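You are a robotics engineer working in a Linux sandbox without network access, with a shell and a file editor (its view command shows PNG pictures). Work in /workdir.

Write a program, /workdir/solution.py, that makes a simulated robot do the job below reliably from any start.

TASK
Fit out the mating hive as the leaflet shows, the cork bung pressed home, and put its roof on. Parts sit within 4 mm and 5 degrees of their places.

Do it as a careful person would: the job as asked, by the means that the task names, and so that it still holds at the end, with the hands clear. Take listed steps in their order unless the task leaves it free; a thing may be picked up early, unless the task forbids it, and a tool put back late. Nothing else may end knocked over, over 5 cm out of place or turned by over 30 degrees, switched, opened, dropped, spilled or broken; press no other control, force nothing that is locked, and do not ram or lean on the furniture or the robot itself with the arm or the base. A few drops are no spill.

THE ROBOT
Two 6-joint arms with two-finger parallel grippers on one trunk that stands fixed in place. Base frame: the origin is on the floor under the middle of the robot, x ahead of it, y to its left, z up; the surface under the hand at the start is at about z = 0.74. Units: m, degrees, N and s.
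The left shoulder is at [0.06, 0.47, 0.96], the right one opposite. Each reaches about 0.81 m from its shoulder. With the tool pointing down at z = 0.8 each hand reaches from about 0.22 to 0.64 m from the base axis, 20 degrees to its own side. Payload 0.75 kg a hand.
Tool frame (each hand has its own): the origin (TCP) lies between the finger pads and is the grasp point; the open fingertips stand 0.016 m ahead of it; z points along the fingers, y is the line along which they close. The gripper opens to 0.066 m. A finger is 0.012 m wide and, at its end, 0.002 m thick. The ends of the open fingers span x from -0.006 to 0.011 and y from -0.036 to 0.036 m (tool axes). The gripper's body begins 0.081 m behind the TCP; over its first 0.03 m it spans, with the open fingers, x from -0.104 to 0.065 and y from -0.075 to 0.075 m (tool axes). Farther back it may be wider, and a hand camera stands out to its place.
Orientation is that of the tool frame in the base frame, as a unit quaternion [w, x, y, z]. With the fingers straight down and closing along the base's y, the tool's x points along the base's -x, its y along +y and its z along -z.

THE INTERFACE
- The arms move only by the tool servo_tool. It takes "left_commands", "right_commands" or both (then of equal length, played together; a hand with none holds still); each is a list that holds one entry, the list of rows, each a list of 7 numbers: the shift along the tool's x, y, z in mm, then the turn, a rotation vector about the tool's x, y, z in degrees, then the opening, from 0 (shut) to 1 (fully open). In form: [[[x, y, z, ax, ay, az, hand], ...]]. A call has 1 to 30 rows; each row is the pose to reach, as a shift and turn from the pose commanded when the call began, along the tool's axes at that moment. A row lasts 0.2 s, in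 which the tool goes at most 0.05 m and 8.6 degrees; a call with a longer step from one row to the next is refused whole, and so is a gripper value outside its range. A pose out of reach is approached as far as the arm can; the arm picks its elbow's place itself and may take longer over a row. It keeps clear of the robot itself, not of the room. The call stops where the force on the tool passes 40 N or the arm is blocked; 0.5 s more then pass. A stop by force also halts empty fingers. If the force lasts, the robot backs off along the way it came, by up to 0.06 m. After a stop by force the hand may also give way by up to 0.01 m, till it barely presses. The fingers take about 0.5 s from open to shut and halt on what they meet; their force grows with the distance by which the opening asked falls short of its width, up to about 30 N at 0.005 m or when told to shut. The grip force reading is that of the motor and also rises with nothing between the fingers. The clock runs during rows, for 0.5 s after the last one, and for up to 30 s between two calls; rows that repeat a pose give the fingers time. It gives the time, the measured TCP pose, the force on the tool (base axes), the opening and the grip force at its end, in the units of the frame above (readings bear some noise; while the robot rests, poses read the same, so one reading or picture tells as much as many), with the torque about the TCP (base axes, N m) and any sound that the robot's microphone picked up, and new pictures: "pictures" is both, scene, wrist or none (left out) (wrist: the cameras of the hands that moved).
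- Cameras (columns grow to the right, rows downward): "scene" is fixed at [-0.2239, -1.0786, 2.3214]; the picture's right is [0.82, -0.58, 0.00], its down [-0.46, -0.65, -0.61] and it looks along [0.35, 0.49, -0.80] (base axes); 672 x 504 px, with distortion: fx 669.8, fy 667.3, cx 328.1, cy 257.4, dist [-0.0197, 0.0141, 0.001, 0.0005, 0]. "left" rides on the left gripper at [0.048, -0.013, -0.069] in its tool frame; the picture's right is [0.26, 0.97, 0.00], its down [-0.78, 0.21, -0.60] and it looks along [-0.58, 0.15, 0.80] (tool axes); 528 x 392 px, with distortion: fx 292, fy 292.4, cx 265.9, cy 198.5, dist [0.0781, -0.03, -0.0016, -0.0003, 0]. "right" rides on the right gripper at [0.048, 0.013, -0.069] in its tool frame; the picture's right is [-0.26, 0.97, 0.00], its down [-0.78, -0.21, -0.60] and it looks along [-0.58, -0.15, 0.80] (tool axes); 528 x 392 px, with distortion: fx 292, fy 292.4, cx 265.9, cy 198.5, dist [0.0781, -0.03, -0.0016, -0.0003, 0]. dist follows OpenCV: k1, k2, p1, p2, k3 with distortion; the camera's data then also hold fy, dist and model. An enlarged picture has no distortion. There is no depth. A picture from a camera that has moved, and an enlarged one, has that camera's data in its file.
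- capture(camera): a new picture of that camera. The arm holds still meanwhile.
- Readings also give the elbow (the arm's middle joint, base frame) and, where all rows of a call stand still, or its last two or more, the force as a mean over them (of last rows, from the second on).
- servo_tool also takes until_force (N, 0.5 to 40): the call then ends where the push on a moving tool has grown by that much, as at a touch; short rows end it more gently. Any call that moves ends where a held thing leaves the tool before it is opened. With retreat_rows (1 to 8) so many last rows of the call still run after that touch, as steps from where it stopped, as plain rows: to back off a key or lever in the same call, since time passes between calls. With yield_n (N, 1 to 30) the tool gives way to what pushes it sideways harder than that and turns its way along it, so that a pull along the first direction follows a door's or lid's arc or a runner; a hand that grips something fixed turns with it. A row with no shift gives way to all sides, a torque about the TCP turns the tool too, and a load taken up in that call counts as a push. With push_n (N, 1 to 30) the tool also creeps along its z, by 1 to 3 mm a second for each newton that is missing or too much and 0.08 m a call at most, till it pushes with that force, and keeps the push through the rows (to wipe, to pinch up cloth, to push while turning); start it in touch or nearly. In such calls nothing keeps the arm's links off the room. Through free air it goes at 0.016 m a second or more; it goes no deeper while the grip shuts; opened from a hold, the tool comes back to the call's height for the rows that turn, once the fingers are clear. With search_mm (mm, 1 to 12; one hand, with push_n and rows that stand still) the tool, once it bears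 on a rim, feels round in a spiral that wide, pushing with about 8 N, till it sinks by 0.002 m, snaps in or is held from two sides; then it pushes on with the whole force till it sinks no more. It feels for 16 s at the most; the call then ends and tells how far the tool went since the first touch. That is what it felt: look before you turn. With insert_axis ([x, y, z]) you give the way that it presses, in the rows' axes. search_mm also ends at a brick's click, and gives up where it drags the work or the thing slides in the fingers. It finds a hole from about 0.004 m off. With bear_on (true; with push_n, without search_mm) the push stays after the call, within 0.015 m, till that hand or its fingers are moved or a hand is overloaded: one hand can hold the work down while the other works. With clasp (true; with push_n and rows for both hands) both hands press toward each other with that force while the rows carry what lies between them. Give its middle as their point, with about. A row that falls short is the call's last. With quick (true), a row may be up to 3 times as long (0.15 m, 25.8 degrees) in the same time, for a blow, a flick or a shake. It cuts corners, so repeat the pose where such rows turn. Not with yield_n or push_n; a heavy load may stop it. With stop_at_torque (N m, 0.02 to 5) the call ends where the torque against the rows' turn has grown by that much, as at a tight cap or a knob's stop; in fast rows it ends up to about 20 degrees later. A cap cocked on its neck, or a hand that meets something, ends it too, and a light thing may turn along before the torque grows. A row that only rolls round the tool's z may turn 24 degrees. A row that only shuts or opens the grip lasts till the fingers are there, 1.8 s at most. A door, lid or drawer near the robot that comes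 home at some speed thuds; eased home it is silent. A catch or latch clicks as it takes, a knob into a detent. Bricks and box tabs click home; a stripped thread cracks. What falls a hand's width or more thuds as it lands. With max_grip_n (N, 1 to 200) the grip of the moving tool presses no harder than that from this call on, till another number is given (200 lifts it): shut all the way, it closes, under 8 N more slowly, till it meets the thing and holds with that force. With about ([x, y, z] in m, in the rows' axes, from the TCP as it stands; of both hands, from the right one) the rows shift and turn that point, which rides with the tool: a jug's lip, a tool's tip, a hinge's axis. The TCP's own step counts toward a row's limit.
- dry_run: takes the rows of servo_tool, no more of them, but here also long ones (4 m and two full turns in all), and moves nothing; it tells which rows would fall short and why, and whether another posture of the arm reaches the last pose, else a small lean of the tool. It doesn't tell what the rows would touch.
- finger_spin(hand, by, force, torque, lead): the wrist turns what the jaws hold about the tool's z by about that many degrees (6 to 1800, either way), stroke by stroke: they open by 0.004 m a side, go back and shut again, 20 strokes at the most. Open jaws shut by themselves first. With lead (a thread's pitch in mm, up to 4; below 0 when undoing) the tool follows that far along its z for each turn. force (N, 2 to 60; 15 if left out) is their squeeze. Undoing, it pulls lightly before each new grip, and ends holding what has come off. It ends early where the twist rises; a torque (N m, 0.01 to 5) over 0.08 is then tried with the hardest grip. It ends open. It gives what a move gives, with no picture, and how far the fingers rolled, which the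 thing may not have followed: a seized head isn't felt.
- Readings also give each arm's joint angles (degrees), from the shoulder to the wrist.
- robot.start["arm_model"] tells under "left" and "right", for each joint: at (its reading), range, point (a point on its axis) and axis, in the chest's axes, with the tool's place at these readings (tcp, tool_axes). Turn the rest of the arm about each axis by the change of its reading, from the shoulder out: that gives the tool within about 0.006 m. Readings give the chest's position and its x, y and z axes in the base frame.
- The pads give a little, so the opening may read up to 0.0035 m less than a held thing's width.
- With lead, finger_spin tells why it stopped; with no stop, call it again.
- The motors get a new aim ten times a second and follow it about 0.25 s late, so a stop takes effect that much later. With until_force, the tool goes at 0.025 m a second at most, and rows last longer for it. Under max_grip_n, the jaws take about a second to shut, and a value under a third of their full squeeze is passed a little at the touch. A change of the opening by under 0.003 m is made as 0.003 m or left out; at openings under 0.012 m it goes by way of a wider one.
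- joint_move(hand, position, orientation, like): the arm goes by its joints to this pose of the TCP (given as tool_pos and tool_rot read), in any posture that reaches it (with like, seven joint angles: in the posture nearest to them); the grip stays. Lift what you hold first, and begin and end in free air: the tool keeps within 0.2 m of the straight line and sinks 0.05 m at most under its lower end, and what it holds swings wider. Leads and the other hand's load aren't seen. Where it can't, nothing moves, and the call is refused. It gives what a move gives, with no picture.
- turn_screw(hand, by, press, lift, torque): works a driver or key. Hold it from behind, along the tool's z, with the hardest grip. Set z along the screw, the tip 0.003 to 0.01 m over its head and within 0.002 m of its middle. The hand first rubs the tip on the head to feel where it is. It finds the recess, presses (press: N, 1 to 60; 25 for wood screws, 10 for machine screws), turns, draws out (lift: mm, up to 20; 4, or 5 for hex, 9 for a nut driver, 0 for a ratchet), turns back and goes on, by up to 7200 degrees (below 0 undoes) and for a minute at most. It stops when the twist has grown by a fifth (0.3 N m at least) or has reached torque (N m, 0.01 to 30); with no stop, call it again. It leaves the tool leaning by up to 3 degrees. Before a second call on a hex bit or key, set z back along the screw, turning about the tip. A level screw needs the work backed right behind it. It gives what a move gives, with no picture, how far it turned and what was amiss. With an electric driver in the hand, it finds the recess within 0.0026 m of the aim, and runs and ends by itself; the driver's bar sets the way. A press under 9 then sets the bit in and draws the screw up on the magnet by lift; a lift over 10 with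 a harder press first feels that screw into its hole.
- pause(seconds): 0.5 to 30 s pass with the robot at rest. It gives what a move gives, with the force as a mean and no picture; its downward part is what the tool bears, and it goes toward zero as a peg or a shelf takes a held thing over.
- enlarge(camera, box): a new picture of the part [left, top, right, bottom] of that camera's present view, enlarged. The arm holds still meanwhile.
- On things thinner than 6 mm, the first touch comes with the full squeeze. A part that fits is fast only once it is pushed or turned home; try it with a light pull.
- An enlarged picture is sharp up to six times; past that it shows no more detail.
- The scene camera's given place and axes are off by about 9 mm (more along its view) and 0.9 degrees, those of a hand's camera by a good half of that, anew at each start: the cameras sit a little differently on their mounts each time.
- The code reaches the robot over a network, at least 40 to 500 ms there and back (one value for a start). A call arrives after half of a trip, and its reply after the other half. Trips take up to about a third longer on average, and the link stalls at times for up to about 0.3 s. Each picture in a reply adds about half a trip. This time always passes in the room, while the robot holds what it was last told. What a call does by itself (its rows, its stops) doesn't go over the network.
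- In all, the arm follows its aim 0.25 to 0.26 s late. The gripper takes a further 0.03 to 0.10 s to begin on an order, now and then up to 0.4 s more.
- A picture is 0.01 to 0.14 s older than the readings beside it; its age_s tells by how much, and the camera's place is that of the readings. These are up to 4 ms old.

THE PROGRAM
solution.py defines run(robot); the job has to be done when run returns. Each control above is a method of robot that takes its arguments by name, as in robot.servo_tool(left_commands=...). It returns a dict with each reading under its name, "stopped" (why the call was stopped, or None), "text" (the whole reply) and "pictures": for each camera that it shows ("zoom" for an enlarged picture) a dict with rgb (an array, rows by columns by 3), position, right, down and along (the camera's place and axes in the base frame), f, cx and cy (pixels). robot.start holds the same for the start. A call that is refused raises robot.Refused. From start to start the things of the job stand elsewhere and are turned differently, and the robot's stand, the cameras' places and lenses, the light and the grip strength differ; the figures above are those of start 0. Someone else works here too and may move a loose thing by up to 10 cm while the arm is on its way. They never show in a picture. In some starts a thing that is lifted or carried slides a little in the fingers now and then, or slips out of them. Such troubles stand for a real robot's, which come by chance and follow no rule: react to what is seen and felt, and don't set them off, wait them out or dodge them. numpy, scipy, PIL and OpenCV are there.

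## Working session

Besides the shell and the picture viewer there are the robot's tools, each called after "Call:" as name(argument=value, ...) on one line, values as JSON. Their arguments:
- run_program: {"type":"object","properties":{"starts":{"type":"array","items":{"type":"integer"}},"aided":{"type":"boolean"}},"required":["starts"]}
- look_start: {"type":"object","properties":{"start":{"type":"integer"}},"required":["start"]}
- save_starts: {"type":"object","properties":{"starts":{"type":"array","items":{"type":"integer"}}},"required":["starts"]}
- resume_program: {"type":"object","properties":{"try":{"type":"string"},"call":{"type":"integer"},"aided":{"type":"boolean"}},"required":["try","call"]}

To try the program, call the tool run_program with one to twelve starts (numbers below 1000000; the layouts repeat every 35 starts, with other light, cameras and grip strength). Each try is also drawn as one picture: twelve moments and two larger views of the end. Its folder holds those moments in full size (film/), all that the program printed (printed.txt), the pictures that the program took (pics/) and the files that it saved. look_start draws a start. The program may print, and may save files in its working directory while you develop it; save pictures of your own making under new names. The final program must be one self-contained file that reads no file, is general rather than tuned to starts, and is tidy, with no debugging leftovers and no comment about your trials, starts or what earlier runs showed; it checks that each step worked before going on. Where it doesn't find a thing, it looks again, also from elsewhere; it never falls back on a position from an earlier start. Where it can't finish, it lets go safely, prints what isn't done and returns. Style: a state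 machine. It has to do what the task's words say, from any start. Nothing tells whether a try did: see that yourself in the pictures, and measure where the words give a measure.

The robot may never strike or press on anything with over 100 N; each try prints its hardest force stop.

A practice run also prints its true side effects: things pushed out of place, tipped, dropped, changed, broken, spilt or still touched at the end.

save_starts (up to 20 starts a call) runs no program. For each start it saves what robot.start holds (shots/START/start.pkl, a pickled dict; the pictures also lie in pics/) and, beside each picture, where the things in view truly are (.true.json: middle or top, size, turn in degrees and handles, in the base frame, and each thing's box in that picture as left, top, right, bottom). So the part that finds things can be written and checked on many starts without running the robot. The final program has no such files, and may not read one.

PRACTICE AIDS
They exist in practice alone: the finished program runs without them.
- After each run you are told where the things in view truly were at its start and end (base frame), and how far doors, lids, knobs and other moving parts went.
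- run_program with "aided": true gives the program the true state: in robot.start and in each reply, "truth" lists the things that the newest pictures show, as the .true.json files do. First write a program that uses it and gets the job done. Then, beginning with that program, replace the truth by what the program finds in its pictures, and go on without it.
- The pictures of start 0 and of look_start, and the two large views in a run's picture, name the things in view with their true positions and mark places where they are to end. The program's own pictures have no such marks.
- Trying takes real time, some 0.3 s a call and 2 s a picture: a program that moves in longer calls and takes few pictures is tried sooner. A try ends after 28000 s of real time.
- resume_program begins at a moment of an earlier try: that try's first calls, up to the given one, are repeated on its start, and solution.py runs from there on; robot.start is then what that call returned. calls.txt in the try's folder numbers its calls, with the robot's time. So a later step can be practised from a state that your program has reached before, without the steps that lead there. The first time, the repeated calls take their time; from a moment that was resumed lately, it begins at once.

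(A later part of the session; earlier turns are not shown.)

Call:
run_program(starts=[55,211,212,215,217,220,237], aided=true)

```text
start 55: the program ran to its end; ended at 1434 s after 483 calls; force stops 0; side effects: none; picture: runs/024_start55/film.png
truly, at the start (base frame, m): hive box middle [0.543, 0.0, 0.805], turned -1.0 degrees; comb frame middle [0.415, 0.293, 0.814], turned -96.0 degrees; comb frame middle [0.41, 0.243, 0.814], turned -96.0 degrees; comb frame middle [0.405, 0.194, 0.814], turned -96.0 degrees; queen excluder middle [0.4, 0.144, 0.809], turned -96.0 degrees; syrup feeder middle [0.439, -0.163, 0.762], turned 58.0 degrees; feeder float middle [0.352, -0.503, 0.758], turned 130.0 degrees; feeder float middle [0.301, -0.203, 0.758], turned 3.0 degrees; entrance slide middle [0.289, -0.328, 0.744], turned 169.0 degrees; crown board middle [0.511, 0.477, 0.752], turned 55.0 degrees; queen cage middle [0.537, -0.22, 0.773], turned -9.0 degrees; hive roof middle [0.563, -0.374, 0.771], turned -8.0 degrees; cork bung middle [0.38, 0.056, 0.751], turned 110.0 degrees; slotted block middle [0.361, -0.352, 0.757], turned -96.0 degrees; frame stand middle [0.408, 0.219, 0.802], turned -96.0 degrees
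truly, at the end (base frame, m): hive box middle [0.38, -0.059, 0.805], turned -1.0 degrees; comb frame middle [0.415, 0.293, 0.814], turned -96.0 degrees; comb frame middle [0.41, 0.243, 0.814], turned -96.0 degrees; comb frame middle [0.405, 0.194, 0.814], turned -96.0 degrees; queen excluder middle [0.39, 0.174, 0.87], turned -37.0 degrees; syrup feeder middle [0.449, -0.044, 0.84], turned -1.0 degrees; feeder float middle [0.449, -0.016, 0.84], turned -72.0 degrees; feeder float middle [0.449, -0.071, 0.84], turned 12.0 degrees; entrance slide middle [0.289, -0.328, 0.744], turned 169.0 degrees; crown board middle [0.511, 0.477, 0.752], turned 55.0 degrees; queen cage middle [0.537, -0.22, 0.773], turned -9.0 degrees; hive roof middle [0.563, -0.374, 0.771], turned -8.0 degrees; cork bung middle [0.379, 0.101, 0.755], turned 174.0 degrees; slotted block middle [0.361, -0.352, 0.757], turned -96.0 degrees
Not done: frame, frame, frame, slide, crown board, cork, cage, roof (not found: frame).
fitted 4 troubles 1 calls 483 cpu 631

start 211: the program ran to its end; ended at 1821 s after 890 calls; force stops 0; side effects: none; picture: runs/024_start211/film.png
truly, at the start (base frame, m): hive box middle [0.55, -0.149, 0.805], turned 175.0 degrees; comb frame middle [0.501, 0.163, 0.814], turned -113.0 degrees; comb frame middle [0.482, 0.117, 0.814], turned -113.0 degrees; comb frame middle [0.463, 0.071, 0.814], turned -113.0 degrees; queen excluder middle [0.444, 0.025, 0.809], turned -113.0 degrees; syrup feeder middle [0.354, -0.18, 0.762], turned -180.0 degrees; feeder float middle [0.453, -0.607, 0.758], turned -138.0 degrees; feeder float middle [0.47, -0.358, 0.758], turned -96.0 degrees; entrance slide middle [0.348, -0.371, 0.744], turned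 168.0 degrees; crown board middle [0.52, 0.398, 0.752], turned 60.0 degrees; queen cage middle [0.525, -0.498, 0.773], turned 161.0 degrees; hive roof middle [0.65, -0.437, 0.771], turned -86.0 degrees; cork bung middle [0.336, 0.02, 0.751], turned 8.0 degrees; frame stand middle [0.472, 0.094, 0.802], turned -113.0 degrees
truly, at the end (base frame, m): hive box middle [0.434, -0.321, 0.805], turned 173.0 degrees; comb frame middle [0.346, -0.12, 0.79], turned -7.0 degrees; comb frame middle [0.478, -0.338, 0.821], turned 141.0 degrees; comb frame middle [0.439, -0.337, 0.815], turned 173.0 degrees; queen excluder middle [0.41, -0.332, 0.809], turned 173.0 degrees; syrup feeder middle [0.364, -0.327, 0.84], turned -7.0 degrees; feeder float middle [0.362, -0.351, 0.836], turned 59.0 degrees; feeder float middle [0.497, -0.372, 0.772], turned -136.0 degrees; entrance slide middle [0.494, -0.566, 0.753], turned 118.0 degrees; crown board middle [0.52, 0.398, 0.752], turned 60.0 degrees; queen cage middle [0.525, -0.498, 0.773], turned 161.0 degrees; hive roof middle [0.65, -0.437, 0.771], turned -86.0 degrees; cork bung middle [0.336, 0.02, 0.751], turned 8.0 degrees; slotted block middle [0.405, -0.505, 0.757], turned -90.0 degrees
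Not done: frame, slide, crown board, cork, cage, roof (not found: stand).
fitted 6 troubles 0 calls 890 cpu 619

start 212: the program ran to its end; ended at 4363 s after 2341 calls; force stops 0; side effects: none; picture: runs/024_start212/film.png
truly, at the start (base frame, m): hive box middle [0.513, -0.158, 0.805], turned -88.0 degrees; comb frame middle [0.417, 0.151, 0.814], turned -85.0 degrees; comb frame middle [0.422, 0.101, 0.814], turned -85.0 degrees; comb frame middle [0.426, 0.051, 0.814], turned -85.0 degrees; queen excluder middle [0.431, 0.002, 0.809], turned -85.0 degrees; syrup feeder middle [0.34, -0.335, 0.762], turned 152.0 degrees; feeder float middle [0.441, -0.364, 0.758], turned -83.0 degrees; feeder float middle [0.429, -0.445, 0.758], turned 58.0 degrees; entrance slide middle [0.643, -0.324, 0.744], turned 31.0 degrees; crown board middle [0.44, 0.308, 0.752], turned -159.0 degrees; queen cage middle [0.384, -0.236, 0.773], turned -39.0 degrees; hive roof middle [0.615, -0.547, 0.771], turned 81.0 degrees; cork bung middle [0.36, -0.108, 0.751], turned -40.0 degrees; frame stand middle [0.424, 0.076, 0.802], turned -85.0 degrees
truly, at the end (base frame, m): hive box middle [0.52, -0.153, 0.805], turned -86.0 degrees; comb frame middle [0.417, 0.151, 0.814], turned -85.0 degrees; comb frame middle [0.422, 0.101, 0.814], turned -85.0 degrees; comb frame middle [0.426, 0.051, 0.814], turned -85.0 degrees; queen excluder middle [0.431, 0.002, 0.809], turned -85.0 degrees; syrup feeder middle [0.54, -0.218, 0.84], turned -86.0 degrees; feeder float middle [0.524, -0.211, 0.836], turned -98.0 degrees; feeder float middle [0.404, -0.34, 0.758], turned 17.0 degrees; entrance slide middle [0.643, -0.324, 0.744], turned 31.0 degrees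; crown board middle [0.44, 0.308, 0.752], turned -159.0 degrees; queen cage middle [0.384, -0.236, 0.773], turned -39.0 degrees; hive roof middle [0.615, -0.547, 0.771], turned 81.0 degrees; cork bung middle [0.36, -0.108, 0.751], turned -40.0 degrees; slotted block middle [0.405, -0.555, 0.757], turned -90.0 degrees
Not done: float, float, excluder, frame, frame, frame, slide, crown board, cork, cage, roof (too many troubles).
fitted 1 troubles 26 calls 2341 cpu 1066

start 215: the program ran to its end; ended at 1800 s after 891 calls; force stops 1, the hardest at 48 N; side effects: none; picture: runs/024_start215/film.png
truly, at the start (base frame, m): hive box middle [0.424, -0.165, 0.805], turned -90.0 degrees; comb frame middle [0.488, 0.164, 0.814], turned -82.0 degrees; comb frame middle [0.496, 0.114, 0.814], turned -82.0 degrees; comb frame middle [0.503, 0.065, 0.814], turned -82.0 degrees; queen excluder middle [0.51, 0.015, 0.809], turned -82.0 degrees; syrup feeder middle [0.367, -0.339, 0.762], turned -116.0 degrees; feeder float middle [0.311, -0.434, 0.758], turned -83.0 degrees; feeder float middle [0.52, -0.385, 0.758], turned -101.0 degrees; entrance slide middle [0.626, -0.328, 0.744], turned -150.0 degrees; crown board middle [0.546, 0.326, 0.752], turned 160.0 degrees; queen cage middle [0.379, -0.455, 0.773], turned -64.0 degrees; hive roof middle [0.614, -0.596, 0.771], turned 95.0 degrees; frame stand middle [0.499, 0.089, 0.802], turned -82.0 degrees; slotted block middle [0.355, -0.555, 0.757], turned -90.0 degrees
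truly, at the end (base frame, m): hive box middle [0.382, -0.27, 0.805], turned -71.0 degrees; comb frame middle [0.393, -0.254, 0.814], turned 109.0 degrees; comb frame middle [0.495, 0.114, 0.814], turned -81.0 degrees; comb frame middle [0.395, -0.28, 0.878], turned -71.0 degrees; queen excluder middle [0.404, -0.288, 0.809], turned -71.0 degrees; syrup feeder middle [0.417, -0.328, 0.84], turned 109.0 degrees; feeder float middle [0.445, -0.317, 0.84], turned 148.0 degrees; feeder float middle [0.393, -0.335, 0.84], turned -119.0 degrees; entrance slide middle [0.626, -0.328, 0.744], turned -150.0 degrees; crown board middle [0.546, 0.326, 0.752], turned 160.0 degrees; queen cage middle [0.379, -0.455, 0.773], turned -64.0 degrees; hive roof middle [0.614, -0.596, 0.771], turned 95.0 degrees; cork bung middle [0.551, -0.204, 0.751], turned -135.0 degrees; slotted block middle [0.355, -0.555, 0.757], turned -90.0 degrees
Not done: frame, frame, slide, crown board, cork, cage, roof (not found: stand).
fitted 5 troubles 0 calls 891 cpu 528

start 217: the program ran to its end; ended at 339 s after 89 calls; force stops 0; side effects: none; picture: runs/024_start217/film.png
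truly, at the start (base frame, m): hive box middle [0.617, -0.294, 0.805], turned 65.0 degrees; comb frame middle [0.465, 0.067, 0.814], turned -67.0 degrees; comb frame middle [0.485, 0.021, 0.814], turned -67.0 degrees; comb frame middle [0.505, -0.025, 0.814], turned -67.0 degrees; queen excluder middle [0.524, -0.071, 0.809], turned -67.0 degrees; syrup feeder middle [0.391, -0.47, 0.762], turned 55.0 degrees; feeder float middle [0.451, -0.242, 0.758], turned -165.0 degrees; feeder float middle [0.412, -0.767, 0.758], turned -75.0 degrees; entrance slide middle [0.317, -0.664, 0.744], turned -158.0 degrees; crown board middle [0.508, 0.299, 0.752], turned -7.0 degrees; queen cage middle [0.407, -0.564, 0.749], turned 6.0 degrees; hive roof middle [0.621, -0.666, 0.771], turned 166.0 degrees; cork bung middle [0.383, -0.156, 0.751], turned -89.0 degrees; frame stand middle [0.495, -0.002, 0.802], turned -67.0 degrees
truly, at the end (base frame, m): hive box middle [0.617, -0.294, 0.805], turned 65.0 degrees; comb frame middle [0.465, 0.067, 0.814], turned -67.0 degrees; comb frame middle [0.485, 0.021, 0.814], turned -67.0 degrees; comb frame middle [0.505, -0.025, 0.814], turned -67.0 degrees; queen excluder middle [0.524, -0.071, 0.809], turned -67.0 degrees; syrup feeder middle [0.61, -0.22, 0.875], turned 56.0 degrees; feeder float middle [0.451, -0.242, 0.758], turned -165.0 degrees; feeder float middle [0.412, -0.767, 0.758], turned -75.0 degrees; entrance slide middle [0.317, -0.664, 0.744], turned -158.0 degrees; crown board middle [0.508, 0.299, 0.752], turned -7.0 degrees; queen cage middle [0.407, -0.564, 0.749], turned 6.0 degrees; hive roof middle [0.621, -0.666, 0.771], turned 166.0 degrees; cork bung middle [0.383, -0.156, 0.751], turned -89.0 degrees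; slotted block middle [0.411, -0.644, 0.757], turned -86.0 degrees
Not done: feeder, float, float, excluder, frame, frame, frame, slide, crown board, cork, cage, roof (not found: feeder).
fitted 0 troubles 1 calls 89 cpu 176

start 220: the program ran to its end; ended at 5973 s after 2237 calls; force stops 0; side effects: none; picture: runs/024_start220/film.png
truly, at the start (base frame, m): hive box middle [0.607, -0.073, 0.805], turned 6.0 degrees; comb frame middle [0.504, 0.227, 0.814], turned -113.0 degrees; comb frame middle [0.484, 0.181, 0.814], turned -113.0 degrees; comb frame middle [0.465, 0.135, 0.814], turned -113.0 degrees; queen excluder middle [0.445, 0.089, 0.809], turned -113.0 degrees; syrup feeder middle [0.38, -0.219, 0.762], turned -84.0 degrees; feeder float middle [0.286, -0.301, 0.758], turned -87.0 degrees; feeder float middle [0.392, -0.302, 0.758], turned -80.0 degrees; entrance slide middle [0.419, -0.435, 0.744], turned 21.0 degrees; crown board middle [0.378, 0.421, 0.752], turned -157.0 degrees; queen cage middle [0.603, -0.223, 0.773], turned 54.0 degrees; hive roof middle [0.591, -0.468, 0.771], turned 81.0 degrees; cork bung middle [0.355, -0.13, 0.751], turned -45.0 degrees; frame stand middle [0.474, 0.158, 0.802], turned -113.0 degrees
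truly, at the end (base frame, m): hive box middle [0.373, -0.09, 0.805], turned 9.0 degrees; comb frame middle [0.657, 0.276, 0.747], turned -124.0 degrees; queen excluder middle [0.493, -0.266, 0.745], turned -125.0 degrees; entrance slide middle [0.34, -0.165, 0.796], turned 9.0 degrees; crown board middle [0.371, -0.076, 0.877], turned 9.0 degrees; hive roof middle [0.372, -0.074, 0.892], turned 9.0 degrees; cork bung middle [0.438, -0.066, 0.876], turned -152.0 degrees; slotted block middle [0.337, -0.471, 0.757], turned -104.0 degrees
The hive is fitted out and roofed.
fitted 12 troubles 5 calls 2237 cpu 2228

start 237: the program ran to its end; ended at 2197 s after 777 calls; force stops 0; side effects: none; picture: runs/024_start237/film.png
truly, at the start (base frame, m): hive box middle [0.525, 0.034, 0.805], turned -4.0 degrees; comb frame middle [0.383, 0.33, 0.814], turned -76.0 degrees; comb frame middle [0.395, 0.281, 0.814], turned -76.0 degrees; comb frame middle [0.407, 0.233, 0.814], turned -76.0 degrees; queen excluder middle [0.419, 0.184, 0.809], turned -76.0 degrees; syrup feeder middle [0.345, -0.156, 0.762], turned -12.0 degrees; feeder float middle [0.351, -0.469, 0.758], turned 18.0 degrees; feeder float middle [0.439, -0.203, 0.758], turned -164.0 degrees; entrance slide middle [0.323, -0.384, 0.744], turned -179.0 degrees; crown board middle [0.497, 0.511, 0.752], turned 26.0 degrees; queen cage middle [0.337, -0.256, 0.773], turned -18.0 degrees; hive roof middle [0.613, -0.32, 0.771], turned -62.0 degrees; cork bung middle [0.588, 0.184, 0.751], turned 117.0 degrees; frame stand middle [0.401, 0.257, 0.802], turned -76.0 degrees; slotted block middle [0.405, -0.355, 0.757], turned -90.0 degrees
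truly, at the end (base frame, m): hive box middle [0.417, -0.057, 0.805], turned -4.0 degrees; comb frame middle [0.408, -0.042, 0.814], turned 176.0 degrees; comb frame middle [0.373, -0.04, 0.814], turned 176.0 degrees; comb frame middle [0.414, 0.151, 0.802], turned 64.0 degrees; queen excluder middle [0.579, 0.079, 0.745], turned 45.0 degrees; syrup feeder middle [0.486, -0.048, 0.84], turned 176.0 degrees; feeder float middle [0.488, -0.02, 0.84], turned -20.0 degrees; feeder float middle [0.487, -0.076, 0.84], turned -82.0 degrees; entrance slide middle [0.323, -0.384, 0.744], turned -179.0 degrees; crown board middle [0.497, 0.511, 0.752], turned 26.0 degrees; queen cage middle [0.337, -0.256, 0.773], turned -18.0 degrees; hive roof middle [0.625, -0.267, 0.771], turned -61.0 degrees; cork bung middle [0.588, 0.184, 0.751], turned 117.0 degrees; slotted block middle [0.405, -0.355, 0.757], turned -90.0 degrees
Not done: frame, slide, crown board, cork, cage, roof (not found: frame).
fitted 6 troubles 3 calls 777 cpu 799
```

```bash
cd /workdir; for s in 55 211 212 215 217 220 237; do echo "--- $s"; grep "DROP\|RUMMAGE\|GAVE\|recover\|start_over" runs/024_start$s/log.txt | cut -c1-130 | awk '{$2=""; print}' | grep -v "forced drop" | head -14; done
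```

```text
--- 55
103  DROP cork from [380.9 120.9 902.4]
113  RUMMAGE cork False [] vs truth [ 1.5 -44.5 -4.2] tilt 90/0 6s
118  RUMMAGE cork True [frame, stand] vs truth [-22.1 100.2 120.1] tilt 90/117 5s
243  DROP float from [ 321.6 -520.7 787.7]
252  RUMMAGE float True [] vs truth [5.8 2.4 0. ] tilt 0/0 9s
308  DROP excluder from [383.6 171.3 949.7]
320  RUMMAGE excluder True [box] vs truth [-104.7 -170.7 48. ] tilt 86/14 23s
323  == recover excluder Lost(excluder)
334  RUMMAGE excluder False [] vs truth [-104.9 -171.1 47.2] tilt 86/14 22s
338  RUMMAGE excluder True [] vs truth [-175.7 -279.5 -62.9] tilt 86/52 20s
348  == recover excluder Lost(excluder)
357  RUMMAGE excluder False [] vs truth [-176.3 -281.4 -52.4] tilt 86/52 29s
361  RUMMAGE excluder True [] vs truth [-186.4 -424.7 -75.6] tilt 86/0 20s
361  GAVE UP no way to move the excluder
--- 211
114  DROP float from [ 400.7 -221.8 909.2]
129  RUMMAGE float False [] vs truth [ -26.7 -103.1 -13.9] tilt 0/0 8s
133  RUMMAGE float False [] vs truth [ -26.7 -103.1 -13.9] tilt 0/0 8s
141  RUMMAGE float False [] vs truth [ -26.7 -103.1 -13.9] tilt 0/0 8s
148  GAVE UP not found: float
167  DROP float from [ 373.6 -247. 919.4]
176  RUMMAGE float False [] vs truth [ -42.9 -351.7 -13.8] tilt 0/0 6s
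180  RUMMAGE float False [] vs truth [ -42.9 -351.7 -13.8] tilt 0/0 8s
187  RUMMAGE float False [] vs truth [ -42.9 -351.7 -13.8] tilt 0/0 6s
193  RUMMAGE float False [] vs truth [ -42.9 -351.7 -13.8] tilt 0/0 7s
193  GAVE UP not found: float
210  DROP slide from [ 559.3 -536. 823.9]
425  DROP frame from [ 467.3 -352.7 955.7]
436  RUMMAGE frame True [frame, stand] vs truth [5.4 2.5 7.4] tilt 0/12 23s
--- 212
98  DROP float from [ 500.1 -236.2 924.5]
106  RUMMAGE float False [] vs truth [20.8 83.1 0.1] tilt 0/0 7s
113  RUMMAGE float False [] vs truth [20.8 83.1 0.1] tilt 0/0 7s
117  RUMMAGE float True [float] vs truth [9.3 1.8 4.1] tilt 0/5 10s
200  == recover float Stuck('the float does not go in')
276  == recover float Stuck('the float does not go in')
377  == recover float Stuck('the float does not go in')
457  == recover float Stuck('the float does not go in')
514  == recover float Stopped('out of reach')
597  == recover float Stuck('the float does not go in')
701  == recover float Stuck('the float does not go in')
798  == recover float Stuck('the float does not go in')
909  == recover float Stuck('the float does not go in')
977  == recover float Stuck('the float does not go in')
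--- 215
91  DROP float from [ 475.9 -416.8 785.5]
99  RUMMAGE float True [] vs truth [ 6. -2.7 0. ] tilt 0/0 8s
150  DROP float from [ 343.6 -438.3 799.3]
311  DROP frame from [ 406.7 -214.5 939.3]
322  RUMMAGE frame True [frame, stand] vs truth [24.4 1.5 15.8] tilt 0/26 26s
334  == recover frame Lost(frame)
346  RUMMAGE frame True [frame, stand] vs truth [14.2 -1.2 14.2] tilt 0/20 23s
544  == recover frame Stuck('the frame does not go in')
770  == recover frame Stopped('stopped in row 1 (right hand): the force on the tool passed its limit at 48 N (the readings
771  == start_over frame
889  GAVE UP not found: stand
889  GAVE UP not found: stand
--- 217
55  DROP feeder from [ 594.8 -215.4 928.1]
70  RUMMAGE feeder False [] vs truth [-214.8 -254.3 -113. ] tilt 26/0 29s
78  RUMMAGE feeder False [] vs truth [-214.8 -254.3 -113. ] tilt 26/0 29s
86  RUMMAGE feeder False [] vs truth [-214.8 -254.3 -113. ] tilt 26/0 28s
86  GAVE UP not found: feeder
--- 220
73  DROP cork from [ 456.2 -555.2 775.6]
85  RUMMAGE cork False [] vs truth [-99. 423.1 -0.2] tilt 0/0 6s
90  RUMMAGE cork True [feeder] vs truth [-40.8 297.3 45.5] tilt 0/90 5s
125  DROP feeder from [ 354. -202.6 903.5]
134  RUMMAGE feeder True [] vs truth [-3.6 -3.7 43.2] tilt 0/90 23s
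153  == recover feeder Lost(feeder)
162  RUMMAGE feeder True [] vs truth [ 0.7 -2.5 -0. ] tilt 0/0 29s
166  == recover box Lost(box)
205  == recover feeder Stuck('no free way for the right arm')
227  == start_over feeder
359  DROP excluder from [391.5 -22.1 957.1]
369  RUMMAGE excluder True [box] vs truth [-183.3 321.1 135.7] tilt 86/5 27s
372  == recover excluder Lost(excluder)
383  RUMMAGE excluder False [] vs truth [-183.5 321.5 135. ] tilt 86/5 22s
--- 237
57  == recover feeder Stopped('stopped in row 6 (right hand): the held thing left the tool; the commanded pose is now the
167  DROP float from [ 465.4 -214.3 798.2]
229  DROP float from [ 390.5 -431.3 796.4]
237  RUMMAGE float True [] vs truth [3.2 0.4 0. ] tilt 0/0 7s
301  DROP excluder from [415.2 181.3 947.7]
313  RUMMAGE excluder False [] vs truth [-157.2 106.2 64. ] tilt 86/0 22s
319  RUMMAGE excluder False [] vs truth [-157.2 106.2 64. ] tilt 86/0 23s
324  RUMMAGE excluder False [] vs truth [-157.2 106.2 64. ] tilt 86/0 21s
330  RUMMAGE excluder False [] vs truth [-157.2 106.2 64. ] tilt 86/0 22s
334  RUMMAGE excluder False [] vs truth [-157.2 106.2 64. ] tilt 86/0 21s
338  RUMMAGE excluder True [] vs truth [-277.9 -9.5 119. ] tilt 86/53 19s
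348  == recover excluder Lost(excluder)
357  RUMMAGE excluder False [] vs truth [-275.8 -9.3 72.9] tilt 86/44 23s
361  RUMMAGE excluder False [] vs truth [-275.8 -9.3 72.9] tilt 86/44 18s
```

```bash
cd /workdir; wc -l src/*; diff -r /tmp/src_020 src | grep -v pycache | wc -l
```

```text
   221 src/a_geometry.py
   130 src/b_parts.py
   221 src/c_vision.py
   143 src/d_belief.py
   321 src/e_arm.py
   278 src/f_cell.py
   270 src/g_plan.py
   240 src/h_find.py
   370 src/j_job.py
  2194 total
275
```

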